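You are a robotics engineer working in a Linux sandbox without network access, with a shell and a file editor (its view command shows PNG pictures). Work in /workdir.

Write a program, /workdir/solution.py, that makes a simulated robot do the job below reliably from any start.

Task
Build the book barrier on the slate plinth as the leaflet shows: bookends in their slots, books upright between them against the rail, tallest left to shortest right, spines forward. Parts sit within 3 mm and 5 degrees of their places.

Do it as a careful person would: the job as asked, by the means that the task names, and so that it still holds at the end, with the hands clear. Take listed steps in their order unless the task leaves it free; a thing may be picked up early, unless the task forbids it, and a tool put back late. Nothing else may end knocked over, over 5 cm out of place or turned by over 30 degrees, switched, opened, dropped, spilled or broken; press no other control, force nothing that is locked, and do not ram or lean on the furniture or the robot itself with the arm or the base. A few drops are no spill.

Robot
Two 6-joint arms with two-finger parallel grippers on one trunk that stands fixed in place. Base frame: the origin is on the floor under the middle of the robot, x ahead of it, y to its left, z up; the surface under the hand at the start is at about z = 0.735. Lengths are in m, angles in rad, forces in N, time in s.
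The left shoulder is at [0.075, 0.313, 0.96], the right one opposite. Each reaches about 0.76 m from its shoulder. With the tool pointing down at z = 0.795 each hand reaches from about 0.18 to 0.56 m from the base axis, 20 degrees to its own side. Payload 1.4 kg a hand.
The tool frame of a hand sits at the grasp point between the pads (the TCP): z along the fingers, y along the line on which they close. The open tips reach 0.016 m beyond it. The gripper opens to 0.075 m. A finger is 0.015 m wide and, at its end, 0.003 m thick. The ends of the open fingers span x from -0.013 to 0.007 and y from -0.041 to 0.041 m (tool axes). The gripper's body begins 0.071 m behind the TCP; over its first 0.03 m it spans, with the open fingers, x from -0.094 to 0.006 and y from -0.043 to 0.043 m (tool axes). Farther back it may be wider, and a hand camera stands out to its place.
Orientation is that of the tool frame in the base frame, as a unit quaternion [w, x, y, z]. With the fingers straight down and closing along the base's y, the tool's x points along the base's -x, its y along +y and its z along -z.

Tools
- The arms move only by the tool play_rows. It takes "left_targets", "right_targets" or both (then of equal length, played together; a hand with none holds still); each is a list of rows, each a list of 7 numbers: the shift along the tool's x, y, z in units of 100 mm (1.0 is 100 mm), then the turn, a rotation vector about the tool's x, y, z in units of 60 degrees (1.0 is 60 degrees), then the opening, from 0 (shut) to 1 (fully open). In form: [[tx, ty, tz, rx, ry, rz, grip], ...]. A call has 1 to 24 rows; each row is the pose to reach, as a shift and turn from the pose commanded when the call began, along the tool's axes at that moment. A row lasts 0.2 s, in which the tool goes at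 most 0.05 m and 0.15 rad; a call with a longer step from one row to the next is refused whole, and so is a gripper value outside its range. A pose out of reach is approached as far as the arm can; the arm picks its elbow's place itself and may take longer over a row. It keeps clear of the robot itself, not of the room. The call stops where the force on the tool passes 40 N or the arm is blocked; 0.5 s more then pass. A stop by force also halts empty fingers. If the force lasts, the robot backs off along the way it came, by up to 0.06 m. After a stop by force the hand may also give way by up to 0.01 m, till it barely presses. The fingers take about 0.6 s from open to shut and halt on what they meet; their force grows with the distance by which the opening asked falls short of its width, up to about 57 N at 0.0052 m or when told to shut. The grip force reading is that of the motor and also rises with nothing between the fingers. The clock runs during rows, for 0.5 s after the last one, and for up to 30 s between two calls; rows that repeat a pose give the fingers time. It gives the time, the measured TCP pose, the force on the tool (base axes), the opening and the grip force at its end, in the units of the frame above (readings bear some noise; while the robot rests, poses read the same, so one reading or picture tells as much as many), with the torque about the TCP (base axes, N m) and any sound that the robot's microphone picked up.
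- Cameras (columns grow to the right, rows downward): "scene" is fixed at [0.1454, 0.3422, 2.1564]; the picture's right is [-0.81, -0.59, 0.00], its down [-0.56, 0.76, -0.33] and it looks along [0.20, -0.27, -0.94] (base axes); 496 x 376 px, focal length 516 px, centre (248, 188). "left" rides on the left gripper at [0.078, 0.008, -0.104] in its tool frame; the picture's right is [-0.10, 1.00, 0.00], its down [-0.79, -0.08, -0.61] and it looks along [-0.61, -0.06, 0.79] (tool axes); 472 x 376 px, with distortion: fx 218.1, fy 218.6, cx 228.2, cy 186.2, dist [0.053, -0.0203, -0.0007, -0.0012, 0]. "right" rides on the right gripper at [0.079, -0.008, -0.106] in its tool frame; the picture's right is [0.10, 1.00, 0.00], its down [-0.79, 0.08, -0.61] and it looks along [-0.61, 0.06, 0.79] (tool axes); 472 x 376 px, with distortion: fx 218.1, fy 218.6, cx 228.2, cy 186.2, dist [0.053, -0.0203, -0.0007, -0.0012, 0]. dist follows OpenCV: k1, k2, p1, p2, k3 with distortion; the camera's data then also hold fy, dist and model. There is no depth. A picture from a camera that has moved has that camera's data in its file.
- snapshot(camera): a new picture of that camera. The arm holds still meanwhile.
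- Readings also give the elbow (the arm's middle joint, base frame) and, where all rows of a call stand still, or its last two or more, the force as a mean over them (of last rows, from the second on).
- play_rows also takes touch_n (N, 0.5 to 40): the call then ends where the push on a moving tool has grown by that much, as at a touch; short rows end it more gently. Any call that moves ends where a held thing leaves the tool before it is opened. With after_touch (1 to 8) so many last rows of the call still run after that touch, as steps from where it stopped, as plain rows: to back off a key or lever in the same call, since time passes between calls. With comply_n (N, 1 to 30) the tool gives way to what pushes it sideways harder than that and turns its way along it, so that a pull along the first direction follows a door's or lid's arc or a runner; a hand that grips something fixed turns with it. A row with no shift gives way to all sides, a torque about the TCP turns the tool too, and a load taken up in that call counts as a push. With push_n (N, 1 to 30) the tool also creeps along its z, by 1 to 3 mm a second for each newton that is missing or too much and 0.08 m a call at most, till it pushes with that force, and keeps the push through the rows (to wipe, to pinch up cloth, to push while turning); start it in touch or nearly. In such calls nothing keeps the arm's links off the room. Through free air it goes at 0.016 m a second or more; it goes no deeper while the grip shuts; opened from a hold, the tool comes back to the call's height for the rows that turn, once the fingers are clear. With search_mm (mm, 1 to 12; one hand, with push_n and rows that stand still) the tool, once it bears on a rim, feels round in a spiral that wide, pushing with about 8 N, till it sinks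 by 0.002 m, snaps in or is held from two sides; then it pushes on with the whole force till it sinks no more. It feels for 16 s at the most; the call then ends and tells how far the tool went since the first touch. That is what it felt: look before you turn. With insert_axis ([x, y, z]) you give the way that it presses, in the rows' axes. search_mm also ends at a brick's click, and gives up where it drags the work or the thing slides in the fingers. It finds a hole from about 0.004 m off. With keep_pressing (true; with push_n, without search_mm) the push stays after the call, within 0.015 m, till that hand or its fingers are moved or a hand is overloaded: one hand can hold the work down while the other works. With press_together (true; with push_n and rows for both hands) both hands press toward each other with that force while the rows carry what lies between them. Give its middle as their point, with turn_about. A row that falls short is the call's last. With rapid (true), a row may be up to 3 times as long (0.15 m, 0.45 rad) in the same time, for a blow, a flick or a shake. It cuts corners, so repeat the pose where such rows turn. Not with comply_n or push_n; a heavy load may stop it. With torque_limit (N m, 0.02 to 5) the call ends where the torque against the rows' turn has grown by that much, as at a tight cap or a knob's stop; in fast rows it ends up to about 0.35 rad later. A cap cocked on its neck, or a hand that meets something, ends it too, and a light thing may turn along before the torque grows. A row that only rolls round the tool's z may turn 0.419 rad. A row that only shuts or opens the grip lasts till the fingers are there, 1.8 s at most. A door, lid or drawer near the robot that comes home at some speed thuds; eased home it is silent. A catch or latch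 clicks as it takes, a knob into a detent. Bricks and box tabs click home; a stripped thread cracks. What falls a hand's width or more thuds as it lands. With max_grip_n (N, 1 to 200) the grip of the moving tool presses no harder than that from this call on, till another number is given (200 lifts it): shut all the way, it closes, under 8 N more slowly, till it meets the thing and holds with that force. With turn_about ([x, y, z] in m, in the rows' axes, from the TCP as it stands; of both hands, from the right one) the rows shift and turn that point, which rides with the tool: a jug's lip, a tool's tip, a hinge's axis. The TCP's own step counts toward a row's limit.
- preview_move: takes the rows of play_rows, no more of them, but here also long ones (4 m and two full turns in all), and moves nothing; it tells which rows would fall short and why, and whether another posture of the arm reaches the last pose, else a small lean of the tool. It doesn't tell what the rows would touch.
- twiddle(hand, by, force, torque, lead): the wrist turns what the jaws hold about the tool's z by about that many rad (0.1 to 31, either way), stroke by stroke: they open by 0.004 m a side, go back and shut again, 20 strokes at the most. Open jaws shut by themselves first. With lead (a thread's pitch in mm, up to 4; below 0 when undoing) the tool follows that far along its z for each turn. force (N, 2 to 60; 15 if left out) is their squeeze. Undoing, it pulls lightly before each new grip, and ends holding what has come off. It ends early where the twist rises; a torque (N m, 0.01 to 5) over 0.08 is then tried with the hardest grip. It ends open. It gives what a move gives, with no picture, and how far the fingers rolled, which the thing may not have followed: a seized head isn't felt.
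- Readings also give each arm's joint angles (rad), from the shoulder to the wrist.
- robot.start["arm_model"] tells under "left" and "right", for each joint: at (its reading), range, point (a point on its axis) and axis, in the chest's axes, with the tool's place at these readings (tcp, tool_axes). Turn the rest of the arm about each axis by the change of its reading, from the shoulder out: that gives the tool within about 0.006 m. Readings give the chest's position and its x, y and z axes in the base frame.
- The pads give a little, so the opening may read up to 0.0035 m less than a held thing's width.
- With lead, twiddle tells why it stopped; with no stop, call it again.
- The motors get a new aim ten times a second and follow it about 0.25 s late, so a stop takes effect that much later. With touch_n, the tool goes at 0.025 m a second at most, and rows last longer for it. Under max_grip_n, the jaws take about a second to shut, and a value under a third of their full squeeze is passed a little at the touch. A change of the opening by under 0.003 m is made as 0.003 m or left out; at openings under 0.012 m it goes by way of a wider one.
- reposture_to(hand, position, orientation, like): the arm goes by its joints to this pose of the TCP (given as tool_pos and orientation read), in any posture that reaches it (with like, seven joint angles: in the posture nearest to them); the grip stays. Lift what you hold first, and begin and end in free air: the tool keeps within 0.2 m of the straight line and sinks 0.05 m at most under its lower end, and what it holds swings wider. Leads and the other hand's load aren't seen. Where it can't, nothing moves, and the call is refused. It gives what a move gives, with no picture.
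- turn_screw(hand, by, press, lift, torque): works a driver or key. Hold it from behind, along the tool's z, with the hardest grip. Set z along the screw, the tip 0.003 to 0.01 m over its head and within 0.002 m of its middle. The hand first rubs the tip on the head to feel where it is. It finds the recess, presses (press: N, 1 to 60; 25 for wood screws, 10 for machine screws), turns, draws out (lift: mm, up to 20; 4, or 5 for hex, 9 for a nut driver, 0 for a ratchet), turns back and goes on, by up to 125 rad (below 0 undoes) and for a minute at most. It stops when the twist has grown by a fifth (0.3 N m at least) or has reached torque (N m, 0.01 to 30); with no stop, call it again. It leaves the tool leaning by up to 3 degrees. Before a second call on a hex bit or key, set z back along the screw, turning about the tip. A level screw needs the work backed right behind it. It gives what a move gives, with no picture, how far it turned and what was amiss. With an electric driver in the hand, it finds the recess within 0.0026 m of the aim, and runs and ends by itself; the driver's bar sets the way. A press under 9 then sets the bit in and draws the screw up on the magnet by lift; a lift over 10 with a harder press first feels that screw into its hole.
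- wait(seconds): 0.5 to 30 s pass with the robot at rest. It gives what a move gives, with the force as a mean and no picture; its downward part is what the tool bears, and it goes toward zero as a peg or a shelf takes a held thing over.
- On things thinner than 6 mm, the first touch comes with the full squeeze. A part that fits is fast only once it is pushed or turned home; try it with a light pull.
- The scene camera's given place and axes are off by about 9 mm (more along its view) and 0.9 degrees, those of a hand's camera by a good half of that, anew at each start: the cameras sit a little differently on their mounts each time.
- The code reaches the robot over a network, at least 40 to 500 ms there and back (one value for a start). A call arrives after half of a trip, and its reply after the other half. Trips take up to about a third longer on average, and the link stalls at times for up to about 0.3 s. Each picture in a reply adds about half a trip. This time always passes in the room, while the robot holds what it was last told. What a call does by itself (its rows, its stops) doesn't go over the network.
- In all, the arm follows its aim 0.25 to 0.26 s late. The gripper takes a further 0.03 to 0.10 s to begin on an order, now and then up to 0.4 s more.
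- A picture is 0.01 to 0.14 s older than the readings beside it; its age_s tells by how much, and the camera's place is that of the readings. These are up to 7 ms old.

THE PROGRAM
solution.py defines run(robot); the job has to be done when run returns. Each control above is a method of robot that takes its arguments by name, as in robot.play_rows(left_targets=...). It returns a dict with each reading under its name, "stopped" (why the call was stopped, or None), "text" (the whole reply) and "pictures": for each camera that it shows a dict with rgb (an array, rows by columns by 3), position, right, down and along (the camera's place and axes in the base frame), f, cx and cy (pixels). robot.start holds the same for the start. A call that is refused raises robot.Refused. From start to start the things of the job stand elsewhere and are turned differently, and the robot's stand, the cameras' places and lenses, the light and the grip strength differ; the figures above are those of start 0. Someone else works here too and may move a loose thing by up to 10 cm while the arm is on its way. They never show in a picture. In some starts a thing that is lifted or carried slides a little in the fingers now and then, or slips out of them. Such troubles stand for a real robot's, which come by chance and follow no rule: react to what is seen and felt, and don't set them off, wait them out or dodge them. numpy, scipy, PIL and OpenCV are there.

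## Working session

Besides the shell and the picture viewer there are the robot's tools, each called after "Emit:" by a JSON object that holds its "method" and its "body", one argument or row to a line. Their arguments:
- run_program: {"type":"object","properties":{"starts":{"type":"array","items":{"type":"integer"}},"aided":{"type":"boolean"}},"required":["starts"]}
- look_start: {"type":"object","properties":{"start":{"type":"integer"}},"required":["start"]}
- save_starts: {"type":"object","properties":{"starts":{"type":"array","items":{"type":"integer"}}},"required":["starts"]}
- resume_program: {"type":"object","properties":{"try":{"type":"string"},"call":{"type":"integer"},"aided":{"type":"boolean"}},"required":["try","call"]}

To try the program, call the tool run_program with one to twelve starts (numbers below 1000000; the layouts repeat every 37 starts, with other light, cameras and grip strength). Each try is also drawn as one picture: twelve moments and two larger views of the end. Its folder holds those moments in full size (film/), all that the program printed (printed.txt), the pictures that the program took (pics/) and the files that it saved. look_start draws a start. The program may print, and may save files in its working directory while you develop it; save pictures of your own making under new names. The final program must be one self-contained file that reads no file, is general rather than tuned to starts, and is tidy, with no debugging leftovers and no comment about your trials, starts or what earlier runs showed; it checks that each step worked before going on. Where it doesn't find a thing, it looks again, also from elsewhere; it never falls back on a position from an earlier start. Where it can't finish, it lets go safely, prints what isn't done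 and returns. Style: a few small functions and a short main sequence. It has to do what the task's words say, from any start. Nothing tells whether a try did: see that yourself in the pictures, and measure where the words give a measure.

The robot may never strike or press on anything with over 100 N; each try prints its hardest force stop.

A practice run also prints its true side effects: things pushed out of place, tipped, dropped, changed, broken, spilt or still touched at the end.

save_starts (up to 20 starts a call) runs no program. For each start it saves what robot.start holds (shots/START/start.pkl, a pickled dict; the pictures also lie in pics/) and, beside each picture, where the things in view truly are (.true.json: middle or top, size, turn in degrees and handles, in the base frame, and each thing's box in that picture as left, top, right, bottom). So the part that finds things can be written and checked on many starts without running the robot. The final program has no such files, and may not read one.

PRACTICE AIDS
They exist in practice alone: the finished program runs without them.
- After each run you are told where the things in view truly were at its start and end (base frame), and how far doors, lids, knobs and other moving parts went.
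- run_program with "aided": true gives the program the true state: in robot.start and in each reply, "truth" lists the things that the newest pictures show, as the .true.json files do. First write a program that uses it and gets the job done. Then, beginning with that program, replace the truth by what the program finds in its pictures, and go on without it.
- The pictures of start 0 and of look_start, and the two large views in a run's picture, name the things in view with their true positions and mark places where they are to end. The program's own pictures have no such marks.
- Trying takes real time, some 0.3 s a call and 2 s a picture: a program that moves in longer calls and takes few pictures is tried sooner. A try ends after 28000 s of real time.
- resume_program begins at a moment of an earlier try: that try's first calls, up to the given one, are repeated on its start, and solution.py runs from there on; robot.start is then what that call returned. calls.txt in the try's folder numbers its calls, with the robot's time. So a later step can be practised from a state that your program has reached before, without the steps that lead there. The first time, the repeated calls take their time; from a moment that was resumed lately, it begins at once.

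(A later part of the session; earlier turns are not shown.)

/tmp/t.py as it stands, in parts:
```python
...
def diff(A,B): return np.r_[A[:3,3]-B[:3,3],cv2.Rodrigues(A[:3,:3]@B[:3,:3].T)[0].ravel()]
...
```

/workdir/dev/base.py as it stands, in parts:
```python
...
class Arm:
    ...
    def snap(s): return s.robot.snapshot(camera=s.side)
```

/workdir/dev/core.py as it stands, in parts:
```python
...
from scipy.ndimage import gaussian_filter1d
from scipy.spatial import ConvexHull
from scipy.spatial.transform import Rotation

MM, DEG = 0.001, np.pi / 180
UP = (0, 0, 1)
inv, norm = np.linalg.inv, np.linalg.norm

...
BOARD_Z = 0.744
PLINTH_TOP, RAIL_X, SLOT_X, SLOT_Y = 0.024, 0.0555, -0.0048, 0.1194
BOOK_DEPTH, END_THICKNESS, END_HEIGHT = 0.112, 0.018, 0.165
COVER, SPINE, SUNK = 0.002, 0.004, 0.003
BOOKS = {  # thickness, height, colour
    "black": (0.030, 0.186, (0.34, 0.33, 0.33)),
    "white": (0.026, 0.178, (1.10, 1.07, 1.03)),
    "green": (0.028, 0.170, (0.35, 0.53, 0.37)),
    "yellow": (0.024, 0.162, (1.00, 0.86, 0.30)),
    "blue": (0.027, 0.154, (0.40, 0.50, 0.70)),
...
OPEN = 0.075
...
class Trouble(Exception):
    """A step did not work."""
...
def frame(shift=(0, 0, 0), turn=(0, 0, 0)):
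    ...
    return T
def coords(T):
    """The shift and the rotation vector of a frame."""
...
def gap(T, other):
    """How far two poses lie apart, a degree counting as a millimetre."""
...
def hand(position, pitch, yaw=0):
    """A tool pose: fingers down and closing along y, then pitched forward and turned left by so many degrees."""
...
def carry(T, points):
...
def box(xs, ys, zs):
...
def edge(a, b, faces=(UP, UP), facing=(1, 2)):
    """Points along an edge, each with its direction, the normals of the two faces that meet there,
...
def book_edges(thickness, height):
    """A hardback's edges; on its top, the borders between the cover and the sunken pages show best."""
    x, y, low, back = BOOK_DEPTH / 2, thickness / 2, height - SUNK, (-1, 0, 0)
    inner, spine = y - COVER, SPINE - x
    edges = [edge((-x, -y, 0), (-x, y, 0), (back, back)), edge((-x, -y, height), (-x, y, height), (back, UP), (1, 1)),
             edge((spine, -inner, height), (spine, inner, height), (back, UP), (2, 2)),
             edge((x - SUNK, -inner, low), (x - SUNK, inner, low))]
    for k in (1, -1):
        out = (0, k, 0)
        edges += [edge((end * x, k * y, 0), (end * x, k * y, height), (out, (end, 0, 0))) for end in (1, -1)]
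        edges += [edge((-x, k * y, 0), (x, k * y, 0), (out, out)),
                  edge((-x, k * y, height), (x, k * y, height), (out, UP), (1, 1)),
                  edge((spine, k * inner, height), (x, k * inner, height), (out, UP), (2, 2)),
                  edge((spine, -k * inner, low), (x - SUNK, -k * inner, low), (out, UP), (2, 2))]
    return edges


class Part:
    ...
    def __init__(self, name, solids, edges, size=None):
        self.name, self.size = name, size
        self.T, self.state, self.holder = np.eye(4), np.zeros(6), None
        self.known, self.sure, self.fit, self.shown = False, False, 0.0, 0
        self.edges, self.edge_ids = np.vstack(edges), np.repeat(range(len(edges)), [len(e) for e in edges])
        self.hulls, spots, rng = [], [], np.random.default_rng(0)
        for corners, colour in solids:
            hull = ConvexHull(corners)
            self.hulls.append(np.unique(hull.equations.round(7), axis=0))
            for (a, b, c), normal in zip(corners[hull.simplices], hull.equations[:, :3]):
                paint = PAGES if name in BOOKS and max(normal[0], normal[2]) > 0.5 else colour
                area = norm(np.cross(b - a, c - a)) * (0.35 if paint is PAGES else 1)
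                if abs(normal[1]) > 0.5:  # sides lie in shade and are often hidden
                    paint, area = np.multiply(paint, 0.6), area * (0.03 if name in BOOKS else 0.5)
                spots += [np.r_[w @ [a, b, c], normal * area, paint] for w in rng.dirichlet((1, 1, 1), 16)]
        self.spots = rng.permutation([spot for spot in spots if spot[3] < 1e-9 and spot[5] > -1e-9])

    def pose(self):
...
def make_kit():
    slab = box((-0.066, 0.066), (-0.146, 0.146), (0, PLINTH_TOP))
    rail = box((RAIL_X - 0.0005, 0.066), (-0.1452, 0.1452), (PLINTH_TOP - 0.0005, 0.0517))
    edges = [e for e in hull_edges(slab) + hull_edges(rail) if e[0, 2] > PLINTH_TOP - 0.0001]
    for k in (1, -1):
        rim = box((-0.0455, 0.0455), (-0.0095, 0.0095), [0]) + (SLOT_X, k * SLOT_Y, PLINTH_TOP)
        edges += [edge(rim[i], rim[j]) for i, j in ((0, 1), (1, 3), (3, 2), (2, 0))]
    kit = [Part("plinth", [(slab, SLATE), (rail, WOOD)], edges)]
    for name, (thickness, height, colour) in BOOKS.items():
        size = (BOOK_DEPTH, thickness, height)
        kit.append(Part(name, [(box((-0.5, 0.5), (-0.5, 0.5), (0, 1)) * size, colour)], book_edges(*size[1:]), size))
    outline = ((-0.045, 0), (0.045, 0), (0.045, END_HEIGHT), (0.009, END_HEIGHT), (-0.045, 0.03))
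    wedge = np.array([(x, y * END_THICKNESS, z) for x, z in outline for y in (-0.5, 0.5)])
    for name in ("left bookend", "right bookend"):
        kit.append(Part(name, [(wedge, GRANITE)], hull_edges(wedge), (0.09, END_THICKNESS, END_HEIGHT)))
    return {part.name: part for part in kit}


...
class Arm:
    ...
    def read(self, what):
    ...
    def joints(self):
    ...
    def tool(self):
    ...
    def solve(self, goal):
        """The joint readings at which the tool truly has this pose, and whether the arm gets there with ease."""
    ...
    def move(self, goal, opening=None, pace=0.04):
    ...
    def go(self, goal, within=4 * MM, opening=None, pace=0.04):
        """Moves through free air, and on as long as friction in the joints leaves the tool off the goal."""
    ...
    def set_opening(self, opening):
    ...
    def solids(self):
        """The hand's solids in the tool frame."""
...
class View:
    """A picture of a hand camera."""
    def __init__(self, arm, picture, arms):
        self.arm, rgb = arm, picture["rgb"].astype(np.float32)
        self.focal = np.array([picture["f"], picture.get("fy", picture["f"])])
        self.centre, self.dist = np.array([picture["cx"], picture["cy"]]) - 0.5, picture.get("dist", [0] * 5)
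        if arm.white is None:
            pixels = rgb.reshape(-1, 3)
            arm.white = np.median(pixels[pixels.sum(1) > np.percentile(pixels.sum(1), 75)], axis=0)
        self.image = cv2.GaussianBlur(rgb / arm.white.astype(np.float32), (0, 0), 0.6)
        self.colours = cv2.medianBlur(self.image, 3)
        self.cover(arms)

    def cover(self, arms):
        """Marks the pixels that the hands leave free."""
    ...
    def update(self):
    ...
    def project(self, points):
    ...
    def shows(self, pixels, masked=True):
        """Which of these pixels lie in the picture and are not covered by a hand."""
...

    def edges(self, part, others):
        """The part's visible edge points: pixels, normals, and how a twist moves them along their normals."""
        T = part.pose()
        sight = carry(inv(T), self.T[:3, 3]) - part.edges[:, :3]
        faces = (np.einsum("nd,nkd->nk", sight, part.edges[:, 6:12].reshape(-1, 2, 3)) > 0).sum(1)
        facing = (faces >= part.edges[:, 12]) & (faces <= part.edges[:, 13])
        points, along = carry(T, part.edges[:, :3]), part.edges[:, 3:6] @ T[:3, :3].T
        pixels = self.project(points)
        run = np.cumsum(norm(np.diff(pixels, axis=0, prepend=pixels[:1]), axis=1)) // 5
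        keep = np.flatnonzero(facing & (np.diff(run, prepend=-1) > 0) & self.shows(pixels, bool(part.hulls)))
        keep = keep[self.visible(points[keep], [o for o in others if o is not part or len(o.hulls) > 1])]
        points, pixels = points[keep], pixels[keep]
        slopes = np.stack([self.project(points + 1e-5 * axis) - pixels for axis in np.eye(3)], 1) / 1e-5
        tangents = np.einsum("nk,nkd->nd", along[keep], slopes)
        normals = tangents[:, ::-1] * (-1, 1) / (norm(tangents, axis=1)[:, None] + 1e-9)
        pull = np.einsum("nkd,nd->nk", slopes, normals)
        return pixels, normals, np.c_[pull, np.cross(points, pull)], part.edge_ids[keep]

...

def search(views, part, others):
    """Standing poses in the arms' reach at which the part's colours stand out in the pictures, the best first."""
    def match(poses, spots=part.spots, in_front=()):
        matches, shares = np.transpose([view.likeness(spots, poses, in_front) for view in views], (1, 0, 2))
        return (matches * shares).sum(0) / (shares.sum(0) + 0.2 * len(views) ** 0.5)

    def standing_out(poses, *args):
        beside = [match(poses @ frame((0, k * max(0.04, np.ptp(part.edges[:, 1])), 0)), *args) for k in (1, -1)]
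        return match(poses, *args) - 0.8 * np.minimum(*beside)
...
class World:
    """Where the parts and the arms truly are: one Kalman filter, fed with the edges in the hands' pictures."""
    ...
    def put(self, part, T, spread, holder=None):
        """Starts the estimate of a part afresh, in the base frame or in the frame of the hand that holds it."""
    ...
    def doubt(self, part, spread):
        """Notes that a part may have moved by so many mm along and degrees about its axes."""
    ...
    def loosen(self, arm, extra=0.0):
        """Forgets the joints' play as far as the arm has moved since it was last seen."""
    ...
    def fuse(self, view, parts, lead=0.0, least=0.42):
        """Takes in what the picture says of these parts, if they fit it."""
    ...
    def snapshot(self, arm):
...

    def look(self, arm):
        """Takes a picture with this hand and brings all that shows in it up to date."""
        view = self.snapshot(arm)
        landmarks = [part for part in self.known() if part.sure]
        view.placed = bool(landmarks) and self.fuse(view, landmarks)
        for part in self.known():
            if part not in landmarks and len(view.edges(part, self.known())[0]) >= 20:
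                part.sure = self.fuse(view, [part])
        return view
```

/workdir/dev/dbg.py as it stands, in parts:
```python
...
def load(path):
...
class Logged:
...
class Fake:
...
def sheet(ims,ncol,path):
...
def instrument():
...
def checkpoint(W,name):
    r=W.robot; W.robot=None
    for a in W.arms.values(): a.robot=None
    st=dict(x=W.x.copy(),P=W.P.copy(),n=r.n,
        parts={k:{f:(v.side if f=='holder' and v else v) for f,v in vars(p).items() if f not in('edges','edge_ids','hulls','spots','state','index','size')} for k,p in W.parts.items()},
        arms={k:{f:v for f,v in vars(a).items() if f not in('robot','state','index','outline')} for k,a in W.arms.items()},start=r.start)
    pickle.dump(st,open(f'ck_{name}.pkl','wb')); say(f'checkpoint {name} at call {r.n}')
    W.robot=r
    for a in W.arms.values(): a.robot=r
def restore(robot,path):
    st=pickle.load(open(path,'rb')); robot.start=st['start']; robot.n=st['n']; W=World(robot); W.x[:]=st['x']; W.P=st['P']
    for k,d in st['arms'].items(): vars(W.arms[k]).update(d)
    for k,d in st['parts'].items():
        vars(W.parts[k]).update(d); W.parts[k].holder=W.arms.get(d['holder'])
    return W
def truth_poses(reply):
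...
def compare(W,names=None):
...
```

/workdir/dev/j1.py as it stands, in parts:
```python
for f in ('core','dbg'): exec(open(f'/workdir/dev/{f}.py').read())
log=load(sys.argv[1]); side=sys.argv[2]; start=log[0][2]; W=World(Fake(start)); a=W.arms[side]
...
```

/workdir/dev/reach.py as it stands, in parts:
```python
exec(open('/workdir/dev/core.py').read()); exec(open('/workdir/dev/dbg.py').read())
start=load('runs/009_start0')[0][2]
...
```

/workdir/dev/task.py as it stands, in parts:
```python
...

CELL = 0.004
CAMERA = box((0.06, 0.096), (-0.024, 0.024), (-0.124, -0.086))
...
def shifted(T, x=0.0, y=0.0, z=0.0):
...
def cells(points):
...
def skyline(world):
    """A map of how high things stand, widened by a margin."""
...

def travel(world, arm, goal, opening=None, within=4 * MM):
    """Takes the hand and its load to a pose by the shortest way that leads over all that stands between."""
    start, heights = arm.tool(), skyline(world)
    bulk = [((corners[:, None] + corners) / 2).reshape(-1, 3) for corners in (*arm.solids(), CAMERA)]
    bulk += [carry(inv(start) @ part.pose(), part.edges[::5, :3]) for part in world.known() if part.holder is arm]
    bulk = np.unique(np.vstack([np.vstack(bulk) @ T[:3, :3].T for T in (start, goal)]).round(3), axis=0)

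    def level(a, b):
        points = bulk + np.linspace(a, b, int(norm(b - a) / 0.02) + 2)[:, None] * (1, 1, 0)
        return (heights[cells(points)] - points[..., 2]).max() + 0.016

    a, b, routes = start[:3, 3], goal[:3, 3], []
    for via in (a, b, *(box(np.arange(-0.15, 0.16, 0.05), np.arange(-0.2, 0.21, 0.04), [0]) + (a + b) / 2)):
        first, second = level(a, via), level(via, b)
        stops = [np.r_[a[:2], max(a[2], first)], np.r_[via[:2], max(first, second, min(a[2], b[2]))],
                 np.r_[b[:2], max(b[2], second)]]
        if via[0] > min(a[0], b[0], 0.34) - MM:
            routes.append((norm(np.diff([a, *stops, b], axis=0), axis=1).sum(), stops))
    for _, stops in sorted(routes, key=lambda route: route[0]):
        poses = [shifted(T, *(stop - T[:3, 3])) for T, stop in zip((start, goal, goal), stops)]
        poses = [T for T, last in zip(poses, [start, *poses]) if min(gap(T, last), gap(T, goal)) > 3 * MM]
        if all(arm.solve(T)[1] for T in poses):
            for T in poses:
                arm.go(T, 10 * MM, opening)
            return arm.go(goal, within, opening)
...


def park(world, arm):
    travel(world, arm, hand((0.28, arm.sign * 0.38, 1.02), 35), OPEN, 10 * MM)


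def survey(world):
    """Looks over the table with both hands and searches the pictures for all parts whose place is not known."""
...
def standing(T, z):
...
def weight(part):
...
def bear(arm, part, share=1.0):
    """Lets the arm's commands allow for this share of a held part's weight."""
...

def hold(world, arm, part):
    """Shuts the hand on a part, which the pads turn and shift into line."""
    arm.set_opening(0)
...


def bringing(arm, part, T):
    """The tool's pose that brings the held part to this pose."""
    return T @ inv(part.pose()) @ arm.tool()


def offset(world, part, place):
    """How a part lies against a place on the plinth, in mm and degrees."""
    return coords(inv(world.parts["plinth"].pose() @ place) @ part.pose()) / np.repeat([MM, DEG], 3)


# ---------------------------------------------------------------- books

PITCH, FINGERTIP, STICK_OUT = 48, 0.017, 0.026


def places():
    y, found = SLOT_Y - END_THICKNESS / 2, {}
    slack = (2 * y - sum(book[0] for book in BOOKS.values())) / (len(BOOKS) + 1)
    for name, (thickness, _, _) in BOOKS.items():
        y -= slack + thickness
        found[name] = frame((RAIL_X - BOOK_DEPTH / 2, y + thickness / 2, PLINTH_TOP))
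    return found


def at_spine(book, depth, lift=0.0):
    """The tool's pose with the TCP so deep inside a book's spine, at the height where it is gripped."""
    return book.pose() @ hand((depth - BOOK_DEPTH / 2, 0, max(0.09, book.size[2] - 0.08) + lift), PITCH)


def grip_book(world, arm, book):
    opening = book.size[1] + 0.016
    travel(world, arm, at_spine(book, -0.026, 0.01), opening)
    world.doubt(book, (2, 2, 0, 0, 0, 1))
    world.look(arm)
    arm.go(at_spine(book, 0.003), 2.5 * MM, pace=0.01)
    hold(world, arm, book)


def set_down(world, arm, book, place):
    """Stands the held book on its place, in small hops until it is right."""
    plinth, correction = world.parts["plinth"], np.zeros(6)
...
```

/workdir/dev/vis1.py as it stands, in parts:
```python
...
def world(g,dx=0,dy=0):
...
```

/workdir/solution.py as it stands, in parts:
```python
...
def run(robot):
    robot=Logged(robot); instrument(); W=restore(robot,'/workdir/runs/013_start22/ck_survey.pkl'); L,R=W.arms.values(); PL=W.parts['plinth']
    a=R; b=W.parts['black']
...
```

```bash
cd /workdir && cat >> dev/dbg.py <<'E'
def replay(path):
    """yields (n, W, view) for each logged look, with the state after that look"""
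    log=load(path); start=log[0][2]
    if 'arm_model' not in start: start=pickle.load(open(glob.glob(path+'/../*_'+path.split('_')[-1]+'/ck_*.pkl')[0],'rb'))['start']
    W=World(Fake(start)); last={s:start for s in W.arms}; snap=None
    for name,kw,r in log[1:]:
        if name=='snapshot': snap=(kw['camera'],r)
        elif name=='note':
            W.x[:]=kw['x']; W.P=kw['P'].astype(float)
            for k,(T,h,known,sure) in kw['parts'].items(): p=W.parts[k]; p.T,p.holder,p.known,p.sure=T,W.arms.get(h),known,sure
            for s,a in W.arms.items(): a.reply=last[s]; a.seen_at=a.joints()
            a=W.arms[snap[0]]; a.white=kw['white']; v=View(a,snap[1]['pictures'][snap[0]],W.arms.values()); v.reply=snap[1]
            yield kw['n'],W,v
        elif 'left_tool_pos' in r:
            for s in W.arms:
                if s+'_targets' in kw: last[s]=r
E
cat > /tmp/sp.py <<'E'
for f in ('core','dbg'): exec(open(f'/workdir/dev/{f}.py').read())
ims=[]
for path,want in (('runs/011_start0',{30:'black orange pink green',52:'yellow'}),('runs/013_start22',{27:'black orange pink green',39:'yellow'})):
  for n,W,v in replay(path):
    for k in want.get(n,'').split():
        p=W.parts[k]; ys,zs=np.meshgrid(np.arange(20,-20,-0.25)*MM,np.arange(130,-10,-0.25)*MM)
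        px=v.project(carry(p.pose(),np.stack([0*ys-0.056,ys,zs],-1))).astype(np.float32)
        im=(255*np.clip(cv2.remap(v.image,px,None,cv2.INTER_CUBIC)[:,:,::-1]*0.8,0,1)**0.7).astype(np.uint8)
        for z in (0,5,10,15,20): cv2.line(im,(0,520-4*z),(12,520-4*z),(0,255,255))
        for y in (-10,-5,0,5,10): cv2.line(im,(80+4*y,545),(80+4*y,560),(0,255,255))
        ims.append(im)
sheet(ims,len(ims),'/tmp/m.png')
E
python /tmp/sp.py
```

```text
(no output)
```

View /tmp/m.png

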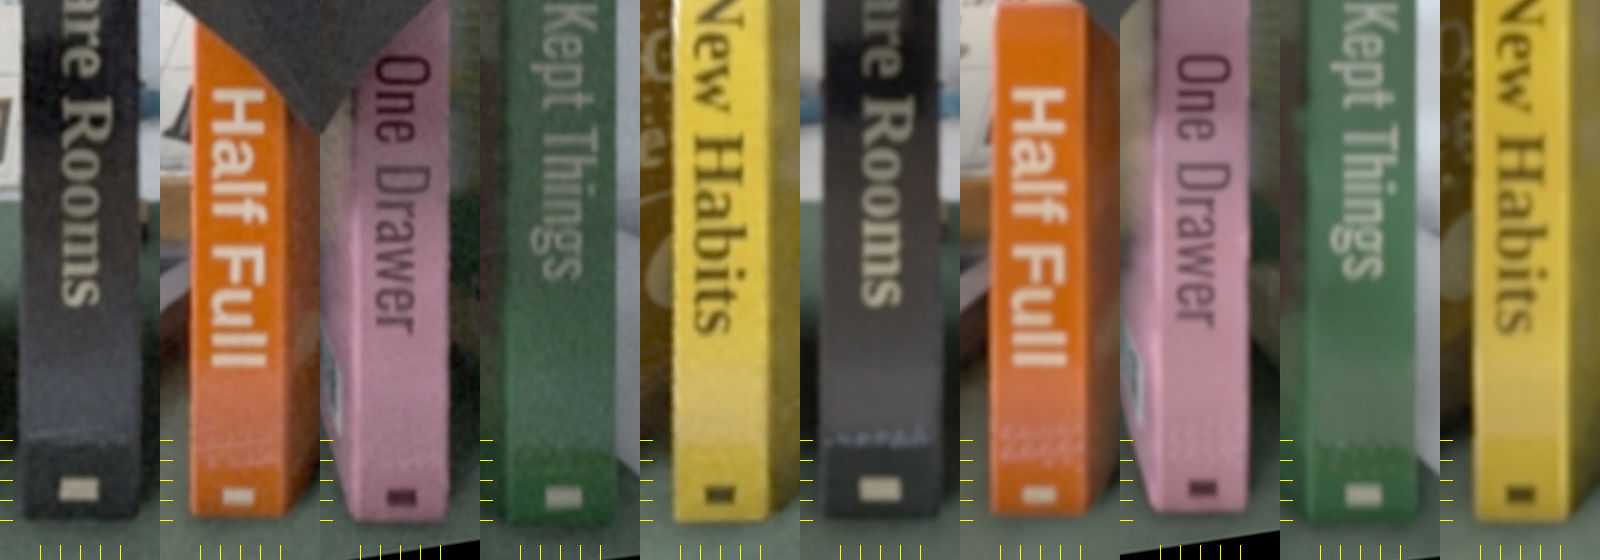

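```bash
cd /workdir && python - <<'E'
s=open('dev/core.py').read()
s=s.replace('''from scipy.spatial import ConvexHull
''','''from scipy.optimize import minimize
from scipy.spatial import ConvexHull
''')
s=s.replace('''             edge((x - SUNK, -inner, low), (x - SUNK, inner, low))]
''','''             edge((x - SUNK, -inner, low), (x - SUNK, inner, low))]
    mark = box([-x], (-0.32 * y, 0.32 * y), (0.024 * height, 0.057 * height))  # the publisher's, on the spine
    edges += [edge(mark[i], mark[j], (back, back)) for i, j in ROUND]
''')
s=s.replace('''        edges += [edge(rim[i], rim[j]) for i, j in ((0, 1), (1, 3), (3, 2), (2, 0))]''','''        edges += [edge(rim[i], rim[j]) for i, j in ROUND]''')
s=s.replace('''UP = (0, 0, 1)
''','''UP, ROUND = (0, 0, 1), ((0, 1), (1, 3), (3, 2), (2, 0))
''')
s=s.replace('''        self.colours = cv2.medianBlur(self.image, 3)
''','''        self.colours = cv2.medianBlur(self.image, 3)
        grey = np.log(self.image.mean(2) + 0.1)
        self.detail = grey - gaussian_filter1d(grey, 4, axis=0)
''')
s=s.replace('''    def edges(self, part, others):
        """The part's visible''','''    def pattern(self, points):
        """The picture's fine detail at these points, scaled to length 1 along the last axis."""
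        detail = cv2.remap(self.detail, self.project(points).astype(np.float32), None, cv2.INTER_LINEAR)
        return detail / (norm(detail, axis=-1, keepdims=True) + 1e-9)

    def edges(self, part, others):
        """The part's visible''')
s=s.replace('''def search(views, part, others):''','''class Imprint:
    """The pattern on the front of a part as the hand that has just gripped it sees it; it tells how the part slides."""

    def __init__(self, view, part):
        foot, top = ((-BOOK_DEPTH / 2, 0, 0), (-BOOK_DEPTH / 2, 0, part.size[2])) if part.name in BOOKS else SLOPE
        front = np.linspace(foot, top, 160)[:, None] + np.linspace(-0.3, 0.3, 7)[:, None] * (0, part.size[1], 0)
        self.points = front[view.shows(view.project(carry(part.pose(), front)))]
        self.pattern = view.pattern(carry(part.pose(), self.points)[None])[0]

    def slide(self, view, part):
        """How well the pattern is found again, and the part's pose in the hand at which it is."""
        inside = inv(view.arm.tool()) @ part.pose()
        pivot = frame(turn=coords(inside)[3:])

        def poses(slides):
            return np.array([pivot @ frame((x * MM, 0, z * MM), (0, turn * DEG, 0)) @ pivot.T @ inside
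                             for x, z, turn in slides])

        def merit(slides):
            T = view.arm.tool() @ poses(slides)
            found = view.pattern(self.points @ T[:, :3, :3].transpose(0, 2, 1) + T[:, None, :3, 3]) @ self.pattern
            return found - np.square(slides) @ (2e-3, 1e-4, 2e-4)

        def refine(slide):
            simplex = slide + np.vstack([np.zeros(3), 0.5 * np.eye(3)])
            return minimize(lambda s: -merit([s])[0], slide, method="Nelder-Mead",
                            options={"initial_simplex": simplex, "xatol": 0.03})

        best = refine(np.zeros(3))
        if best.fun > -0.75:
            grid = box(np.arange(-4, 5, 2), np.arange(-24, 4, 0.8), np.arange(-8, 17, 1))
            merits = np.concatenate([merit(some) for some in np.array_split(grid, 20)])
            best = min([best, *map(refine, grid[np.argsort(-merits)[:4]])], key=lambda result: result.fun)
        return -best.fun, best.x, poses([best.x])[0]


def search(views, part, others):''')
s=s.replace('''    outline = ((-0.045, 0), (0.045, 0), (0.045, END_HEIGHT), (0.009, END_HEIGHT), (-0.045, 0.03))
    wedge = np.array([(x, y * END_THICKNESS, z) for x, z in outline for y in (-0.5, 0.5)])
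''','''    outline = ((-0.045, 0, 0), (0.045, 0, 0), (0.045, 0, END_HEIGHT), *SLOPE)
    wedge = np.array([(x, y * END_THICKNESS, z) for x, _, z in outline for y in (-0.5, 0.5)])
''')
s=s.replace('''COVER, SPINE, SUNK''','''SLOPE = (-0.045, 0, 0.03), (0.009, 0, END_HEIGHT)  # a bookend's sloping front
COVER, SPINE, SUNK''',1)
old=s[s.index('    def look(self, arm):'):]
new='''    def follow(self, view, part):
        """Takes in how a held part has slid in the fingers."""
        found, slide, inside = part.imprint.slide(view, part)
        say(f'      imprint {found:.2f} slide', np.round(slide, 1))
        if found < 0.4:
            raise Trouble(f"the {part.name} has slipped in the fingers")
        if np.abs(slide).max() > 0.7:
            self.put(part, inside, (0.7, 0.3, 0.5, 0.3, 0.5, 0.3), part.holder)

    def look(self, arm):
        """Takes a picture with this hand and brings all that shows in it up to date."""
        view = self.snapshot(arm)
        for part in self.known():
            if part.holder is arm and part.imprint:
                self.follow(view, part)
        landmarks = [part for part in self.known() if part.sure]
        view.placed = bool(landmarks) and self.fuse(view, landmarks)
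        for part in self.known():
            if part not in landmarks and len(view.edges(part, self.known())[0]) >= 20:
                part.sure = self.fuse(view, [part])
        return view
'''
s=s.replace(old,new)
s=s.replace("self.T, self.state, self.holder = np.eye(4), np.zeros(6), None","self.T, self.state, self.holder, self.imprint = np.eye(4), np.zeros(6), None, None")
open('dev/core.py','w').write(s)

s=open('dev/task.py').read()
old=s[s.index('def travel('):s.index('def park(')]
new='''def route(world, arm, goal):
    """The stops on the shortest way to a pose that leads the hand and its load over all that stands between."""
    start, heights = arm.tool(), skyline(world)
    bulk = [((corners[:, None] + corners) / 2).reshape(-1, 3) for corners in (*arm.solids(), CAMERA)]
    bulk += [carry(inv(start) @ part.pose(), part.edges[::5, :3]) for part in world.known() if part.holder is arm]
    bulk = np.unique(np.vstack(bulk).round(3), axis=0)

    def level(A, B):
        points = np.linspace(*[carry(shifted(T, z=-T[2, 3]), bulk) for T in (A, B)], int(gap(A, B) / 0.02) + 2)
        return (heights[cells(points)] - points[..., 2]).max() + HEADROOM

    def raised(T, z):
        return shifted(T, z=z - T[2, 3])

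    middle, routes = start @ frame(*np.split(coords(inv(start) @ goal) / 2, 2)), []
    around = box(np.arange(-0.15, 0.16, 0.05), np.arange(-0.2, 0.21, 0.04), [0])
    for via in (start, goal, *[shifted(middle, *step) for step in around if middle[0, 3] + step[0] > 0.32]):
        first, second = level(start, via), level(via, goal)
        stops = [raised(start, max(start[2, 3], first)), raised(via, max(first, second, min(start[2, 3], goal[2, 3]))),
                 raised(goal, max(goal[2, 3], second))]
        routes.append((norm(np.diff(np.array([start, *stops, goal])[:, :3, 3], axis=0), axis=1).sum(), stops))
    for _, stops in sorted(routes, key=lambda way: way[0]):
        stops = [T for T, last in zip(stops, [start, *stops]) if min(gap(T, last), gap(T, goal)) > 5 * MM]
        if all(arm.solve(T)[1] for T in stops):
            return stops
    raise Trouble(f"the {arm.side} arm finds no free way")


def travel(world, arm, goal, opening=None, within=4 * MM):
    for stop in route(world, arm, goal):
        arm.go(stop, 10 * MM)
    arm.go(goal, within, opening)


'''
s=s.replace(old,new).replace("CELL = 0.004","CELL, HEADROOM = 0.004, 0.025")
s=s[:s.index('def hold(')]+'''def bringing(arm, part, T):
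    """The tool's pose that brings the held part to this pose."""
    return T @ inv(part.pose()) @ arm.tool()


def offset(world, part, place):
    """How a part lies against a place on the plinth, in mm and degrees."""
    return coords(inv(world.parts["plinth"].pose() @ place) @ part.pose()) / np.repeat([MM, DEG], 3)


def pick_up(world, arm, part):
    """Shuts the hand on a part, which the pads turn and shift into line, and lifts it a little."""
    arm.set_opening(0)
    if abs(arm.read("grip_width") - part.size[1]) > 3.5 * MM:
        raise Trouble(f"the hand did not close on the {part.name}")
    inside = inv(arm.tool()) @ part.pose()
    inside = frame(inside[:3, 3] * (1, 0, 1), (0, np.arctan2(inside[0, 2], inside[0, 0]), 0))
    world.put(part, inside, (0.7, 0.4, 0.5, 0.4, 0.3, 0.4), arm)
    part.imprint = None
    part.imprint = Imprint(world.look(arm), part)
    compare(world, [part.name])
    start = arm.tool()
    bear(arm, part)
    arm.move(shifted(start, z=0.016), pace=0.01)
    world.loosen(arm, 0.2 * DEG)
    world.look(arm)
    compare(world, [part.name])


def bring(world, arm, part, place):
    """Carries the held part to a pose over the plinth, and watches it in the fingers at each stop."""
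    for _ in range(8):
        goal, grip = bringing(arm, part, world.parts["plinth"].pose() @ place), part.T
        for stop in (*route(world, arm, goal), goal):
            bear(arm, part)
            arm.go(stop, 8 * MM)
            world.look(arm)
            compare(world, [part.name])
            if gap(part.T, grip) > 3 * MM:
                break
        else:
            return
    raise Trouble(f"the {part.name} keeps sliding")


def let_go(world, arm, part, T, spread):
    arm.load = None
    arm.move(arm.tool(), pace=0.01)
    arm.set_opening(part.size[1] + 0.016)
    world.put(part, T, spread)


# ---------------------------------------------------------------- books

PITCH, FINGERTIP, STICK_OUT = 48, 0.017, 0.029


def places():
    y, found = SLOT_Y - END_THICKNESS / 2, {}
    slack = (2 * y - sum(book[0] for book in BOOKS.values())) / (len(BOOKS) + 1)
    for name, (thickness, _, _) in BOOKS.items():
        y -= slack + thickness
        found[name] = frame((RAIL_X - BOOK_DEPTH / 2, y + thickness / 2, PLINTH_TOP))
    for name, sign in (("left bookend", 1), ("right bookend", -1)):
        found[name] = frame((SLOT_X, sign * SLOT_Y, PLINTH_TOP - SLOT_DEPTH))
    return found


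def at_spine(book, depth, lift=0.0):
    """The tool's pose with the TCP so deep inside a book's spine, at the height where it is gripped."""
    return book.pose() @ hand((depth - BOOK_DEPTH / 2, 0, max(0.09, book.size[2] - 0.078) + lift), PITCH)


def grip_book(world, arm, book):
    travel(world, arm, at_spine(book, -0.028, 0.008), book.size[1] + 0.016)
    world.doubt(book, (2, 2, 0, 0, 0, 1))
    world.look(arm); compare(world, [book.name])
    arm.go(at_spine(book, 0.006), 2.5 * MM, pace=0.012)
    pick_up(world, arm, book)


def set_down(world, arm, book, place):
    """Stands the held book on its place, in small hops until it is right."""
    plinth, correction = world.parts["plinth"], np.zeros(6)
    for _ in range(5):
        target = plinth.pose() @ place @ frame(*np.split(correction * np.repeat([MM, DEG], 3), 2))
        goal = bringing(arm, book, target)
        bear(arm, book)
        arm.move(shifted(goal, 0, -0.006, 0.01))
        arm.move(goal, pace=0.005)
        arm.load = None
        arm.move(shifted(goal, z=-0.002), pace=0.01)
        world.look(arm)
        off = offset(world, book, place)
        say('   set', np.round(off, 1), 'corr', np.round(correction, 1)); compare(world, [book.name])
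        if (np.abs(off) < (2.5, 0.8, 9, 1.2, 9, 1.2)).all():
            break
        correction -= 0.8 * off * (1, 1, 0, 1, 0, 1)
    let_go(world, arm, book, standing(book.pose(), BOARD_Z + PLINTH_TOP), (2, 0.7, 0, 0, 0, 0.7))
    arm.go(at_spine(book, -FINGERTIP - 0.009, 0.006), 3 * MM, pace=0.015)
    world.look(arm)
    say('   free', np.round(offset(world, book, place), 1)); compare(world, [book.name])


def push_home(world, arm, book, place):
    """Pushes a standing book against the rail with two fingertips."""
    plinth = world.parts["plinth"]
    arm.set_opening(0.012)
    arm.go(at_spine(book, -FINGERTIP - 0.004, 0.004), 1.5 * MM)
    touch = inv(book.pose()) @ at_spine(book, -FINGERTIP, 0.004)
    touch[1, 3] = (inv(book.pose()) @ arm.tool())[1, 3]
    arm.load = np.array([-0.6 * weight(book), 0, 0]), np.array([-0.007, 0, 0.016])
    side = 0.0
    for ahead in (-0.02, -0.012, -0.004, 0.005):
        arm.move(shifted(plinth.pose() @ place @ touch, ahead, side), pace=0.005)
        T = standing(arm.tool() @ inv(touch), BOARD_Z + PLINTH_TOP)
        world.put(book, T, (2, 1.5, 0, 0, 0, 1.5))
        world.look(arm)
        off = offset(world, book, place)
        side -= 0.8 * (off[1] * MM - off[5] * DEG * BOOK_DEPTH / 2)
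        say('   push', np.round(off, 1), 'side', round(side / MM, 1)); compare(world, [book.name])
    arm.load = None
    arm.move(at_spine(book, -FINGERTIP - 0.03, 0.01), pace=0.015)
    world.doubt(book, (1.5, 1, 0, 0, 0, 1))
    world.look(arm)
    say('   pushed', np.round(offset(world, book, place), 1)); compare(world, [book.name])


def place_book(world, book):
    plinth, place = world.parts["plinth"], places()[book.name]
    arm = world.arms["left" if book.pose()[1, 3] > plinth.pose()[1, 3] else "right"]
    travel(world, arm, book.pose() @ hand((-0.086, 0, book.size[2] + 0.04), 30), OPEN, 10 * MM)
    world.doubt(book, (5, 3, 0, 0, 0, 3))
    world.look(arm); compare(world, [book.name])
    grip_book(world, arm, book)
    out = shifted(place, -STICK_OUT)
    bring(world, arm, book, shifted(out, 0, -0.022, 0.026))
    set_down(world, arm, book, out)
    push_home(world, arm, book, place)
    park(world, arm)


# ---------------------------------------------------------------- bookends

SLOT_DEPTH = 0.014


def grip_end(world, arm, end):
    travel(world, arm, end.pose() @ hand((-0.06, 0, END_HEIGHT + 0.05), 45), OPEN, 10 * MM)
    world.doubt(end, (10, 5, 0, 0, 0, 4))
    world.look(arm); compare(world, [end.name])
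    arm.go(end.pose() @ hand((-0.02, 0, END_HEIGHT + 0.005), 45))
    world.doubt(end, (2, 2, 0, 0, 0, 1))
    world.look(arm); compare(world, [end.name])
    arm.go(end.pose() @ hand((0.015, 0, END_HEIGHT - 0.011), 45), 2 * MM, 0.04, pace=0.012)
    pick_up(world, arm, end)


def tilted(sign, x, y, z, pitch, lean):
    """A bookend's pose, tipped back and outward, with its lowest corner so far from that corner of the slot's rim."""
    corner = frame((0.045, sign * END_THICKNESS / 2, 0))
    at = frame((SLOT_X + x * MM, sign * (SLOT_Y + y * MM), PLINTH_TOP + z * MM))
    return at @ corner @ frame(turn=(-sign * lean * DEG, pitch * DEG, 0)) @ inv(corner)


def insert(world, arm, end):
    plinth, sign, place = world.parts["plinth"], arm.sign, places()[end.name]
    bring(world, arm, end, tilted(sign, -6, 16, 26, 3, 6))
    checkpoint(world, 'over' + arm.side)
    for step in ((-6, 6, 6, 3, 6), (-6, -2, 3, 3, 6), (-6, -2, -3, 3, 6), (-6, 2, -4, 3, 6), (-6, 6, -6, 3, 6),
                 (0, 5, -7, 3, 6), (6, 4, -8, 3, 5), (6, 3, -10, 1, 3), (0, 0, -12, 0, 0)):
        arm.move(bringing(arm, end, plinth.pose() @ tilted(sign, *step)), pace=0.004)
        world.look(arm)
        say('   insert', step, np.round(offset(world, end, place), 1)); compare(world, [end.name])
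    let_go(world, arm, end, plinth.pose() @ place, (1, 1, 3, 2, 1, 1))
    arm.move(shifted(arm.tool(), -0.03, 0, 0.04), OPEN)
    world.look(arm)
    say('   seated', np.round(offset(world, end, place), 1)); compare(world, [end.name])


def place_end(world, end):
    arm = world.arms[end.name.split()[0]]
    grip_end(world, arm, end)
    insert(world, arm, end)
    park(world, arm)
'''
s=s.replace("hand((0.28, arm.sign * 0.38, 1.02), 35)","hand((0.30, arm.sign * 0.38, 1.03), 40)")
open('dev/task.py','w').write(s)
E
cat > solution.py <<'E'
for f in ('core','dbg','task'): exec(open(f'/workdir/dev/{f}.py').read())
def run(robot):
    robot=Logged(robot); instrument(); W=World(robot); L,R=W.arms.values(); PL=W.parts['plinth']
    survey(W); compare(W); checkpoint(W,'survey')
    say('===== left'); place_end(W,W.parts['left bookend']); checkpoint(W,'left')
    for name in ('black','white'):
        say('=====',name); place_book(W,W.parts[name]); checkpoint(W,name)
E
```

```text
(no output)
```

Emit:
{"method": "run_program", "body": {
  "starts": [0],
  "aided": true
}}

```text
start 0: the program crashed; ended at 58 s after 34 calls; force stops 0; side effects: bb wedge0 is still touched; picture: runs/015_start0/film.png
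truly, at the start (base frame, m): granite bookend middle [0.6, 0.284, 0.826], turned -90.0 degrees; granite bookend middle [0.6, -0.256, 0.826], turned -90.0 degrees; black pocket book middle [0.437, -0.249, 0.837], turned -90.0 degrees; white pocket book middle [0.437, 0.338, 0.833], turned -90.0 degrees; green pocket book middle [0.437, -0.371, 0.829], turned -90.0 degrees; yellow pocket book middle [0.437, 0.216, 0.825], turned -90.0 degrees; blue pocket book middle [0.425, 0.399, 0.821], turned -90.0 degrees; pink pocket book middle [0.425, -0.31, 0.817], turned -90.0 degrees; brown pocket book middle [0.425, 0.277, 0.813], turned -90.0 degrees; orange pocket book middle [0.425, -0.188, 0.809], turned -90.0 degrees
truly, at the end (base frame, m): granite bookend middle [0.42, 0.163, 0.879], turned -89.0 degrees; granite bookend middle [0.6, -0.256, 0.826], turned -90.0 degrees; black pocket book middle [0.437, -0.249, 0.837], turned -90.0 degrees; white pocket book middle [0.437, 0.338, 0.833], turned -90.0 degrees; green pocket book middle [0.437, -0.371, 0.829], turned -90.0 degrees; yellow pocket book middle [0.437, 0.216, 0.825], turned -90.0 degrees; blue pocket book middle [0.425, 0.399, 0.821], turned -90.0 degrees; pink pocket book middle [0.425, -0.31, 0.817], turned -90.0 degrees; brown pocket book middle [0.425, 0.277, 0.813], turned -90.0 degrees; orange pocket book middle [0.425, -0.188, 0.809], turned -90.0 degrees; slate plinth middle [0.43, 0.014, 0.77], turned -90.0 degrees; green project board middle [0.505, 0.014, 0.745], turned -90.0 degrees; book barrier leaflet middle [0.822, 0.026, 0.868], turned -95.0 degrees
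truly, parts that move: brown shipping box left bottom flap turns from 90 (shut) to 0 (open) degrees: 0 at the start, 0 to 0 on the way, 0 at the end
Traceback (most recent call last):
  File "solution.py", line 5, in run
    say('===== left'); place_end(W,W.parts['left bookend']); checkpoint(W,'left')
                       ~~~~~~~~~^^^^^^^^^^^^^^^^^^^^^^^^^^^
  File "<string>", line 281, in place_end
  File "<string>", line 266, in insert
  File "<string>", line 82, in checkpoint
_pickle.PicklingError: Can't pickle <class '<run_path>.Imprint'>: import of module '<run_path>' failed
```

```bash
cd /workdir && python - <<'E'
s=open('dev/dbg.py').read()
s=s.replace("(v.side if f=='holder' and v else v)","(v.side if f=='holder' and v else vars(v) if f=='imprint' and v else v)")
s=s.replace("W.parts[k].holder=W.arms.get(d['holder'])","""W.parts[k].holder=W.arms.get(d['holder'])
        if d.get('imprint'): W.parts[k].imprint=Imprint.__new__(Imprint); vars(W.parts[k].imprint).update(d['imprint'])""")
open('dev/dbg.py','w').write(s)
E
sed -n '/=====/,$p' runs/015_start0/notes.txt | cut -c1-220; r=runs/015_start0; ls $r/v*; python dev/mm.py /tmp/m.png 3 0.66 0 $(ls $r/v*.jpg | tail -n +9)
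```

```text
===== left
#18 l at [528.5 283.9 957. ] err [-3.   1.6 -2. ] [0.1 0.2 0.1] F [0.3 0.7 0.3] g 0.075
#19 look left placed=False whie:80/0.48/0.13 yelw:69/0.71/0.55 bron:46/0.28/0.00? lefd:77/0.67/0.85
      left bookend: est [171.3 268.8  82.5] rot [0.  0.  0.2]  true [170. 270.  82.] yaw 0.0 tilt 0  diff [ 1.3 -1.2  0.5]
#20 l at [568.3 283.2 911.1] err [-1.8 -0.9 -2.9] [-0.   0.2 -0.3] F [-0.3  0.6  0. ] g 0.075
#21 look left placed=False whie:89/0.09/0.14 yelw:30/0.40/0.00 bron:87/0.38/0.13? lefd:91/0.85/0.68
      left bookend: est [169.1 269.4  82.5] rot [ 0.  0. -0.]  true [170. 270.  82.] yaw 0.0 tilt 0  diff [-0.9 -0.6  0.5]
#22 l at [602.6 284.  897.2] err [-1.2 -0.9 -0.8] [ 0.   0.1 -0. ] F [-1.6 -0.1  0.9] g 0.0399
#23 l at [602.9 284.8 897.6]  F [-0.2  0.3 -0.8] g 0.0178
#24 look left placed=True whie:19/0.48/0.00 lefd:69/0.81/0.81
      left bookend: est [169.2 276.3  83.8] rot [ 0.4 -0.3  0.2]  true [170. 269.  83.] yaw 0.0 tilt 1  diff [-0.8  7.3  0.8]
#25 l at [604.9 292.7 909.3] err [ 1.4 -0.3 -5.3] [ 0.2  0.2 -0.2] F [ 0.3  0.  -6.3] g 0.0178
      imprint 0.95 slide [-0.4  0.3 -0.7]
#26 look left placed=False whie:51/0.30/0.00 lefd:69/0.83/0.83
      left bookend: est [170.7 275.6  94.5] rot [ 0.7 -0.9  0. ]  true [170. 269.  90.] yaw 0.0 tilt 1  diff [0.7 6.6 4.5]
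#27 l at [608.3 291.  953.9] err [ 3.2 -1.1 -0.1] [ 0.  -0.8 -0. ] F [ 0.   0.3 -5.8] g 0.0178
      imprint 0.97 slide [ 0.1  0.5 -0.3]
#28 look left placed=True lefd:68/0.85/0.70
      left bookend: est [175.  273.4 139.1] rot [ 0.7 -1.8 -0.1]  true [174. 268. 135.] yaw 0.0 tilt 1  diff [1.  5.4 4.1]
#29 l at [570.9 147.8 970.8] err [ 1.6 -2.2 -4.8] [-0.1 -0.4 -0.3] F [ 0.5 -0.7 -5.6] g 0.0178
      imprint 0.95 slide [0.4 0.5 0.4]
#30 look left placed=True lefd:68/0.85/0.88
      left bookend: est [133.4 126.  156.8] rot [-2.8  0.6 -0.4]  true [130. 122. 153.] yaw 0.0 tilt 3  diff [3.4 4.  3.8]
#31 l at [438.5 167.6 975.4] err [ 5.1 -0.4 -0.2] [ 0.3 -0.1 -0. ] F [ 2.6 -0.3 -4.9] g 0.0178
      imprint 0.94 slide [1.  0.1 0.2]
#32 look left placed=True plih:84/0.77/0.74 whie:54/0.24/0.26 yelw:114/0.31/0.51 bron:82/0.46/0.54 lefd:69/0.77/0.84 rigd:18/0.71/0.66
      left bookend: est [ -3.  145.2 159.3] rot [-5.7  3.3  0.1]  true [ -3. 144. 159.] yaw 0.0 tilt 7  diff [-0.   1.2  0.3]
#33 l at [434.7 167.  948.9] err [ 1.3 -0.9  0.1] [ 0.2 -0.2 -0. ] F [ 2.2 -2.  -3.8] g 0.0178
      imprint 0.91 slide [ 1.  -0.   0.1]
#34 look left placed=False plih:78/0.81/0.48 whie:58/0.24/0.33 yelw:125/0.18/0.64 bron:92/0.38/0.57 lefd:68/0.76/0.86 rigd:14/0.83/0.74
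      left bookend: est [ -9.2 152.8 135.7] rot [-5.8  2.7  0.7]  true [-10. 149. 135.] yaw 1.0 tilt 7  diff [0.8 3.8 0.7]
runs/015_start0/v003.jpg
runs/015_start0/v005.jpg
runs/015_start0/v007.jpg
runs/015_start0/v009.jpg
runs/015_start0/v011.jpg
runs/015_start0/v013.jpg
runs/015_start0/v015.jpg
runs/015_start0/v017.jpg
runs/015_start0/v019.jpg
runs/015_start0/v021.jpg
runs/015_start0/v024.jpg
runs/015_start0/v026.jpg
runs/015_start0/v028.jpg
runs/015_start0/v030.jpg
runs/015_start0/v032.jpg
runs/015_start0/v034.jpg
```

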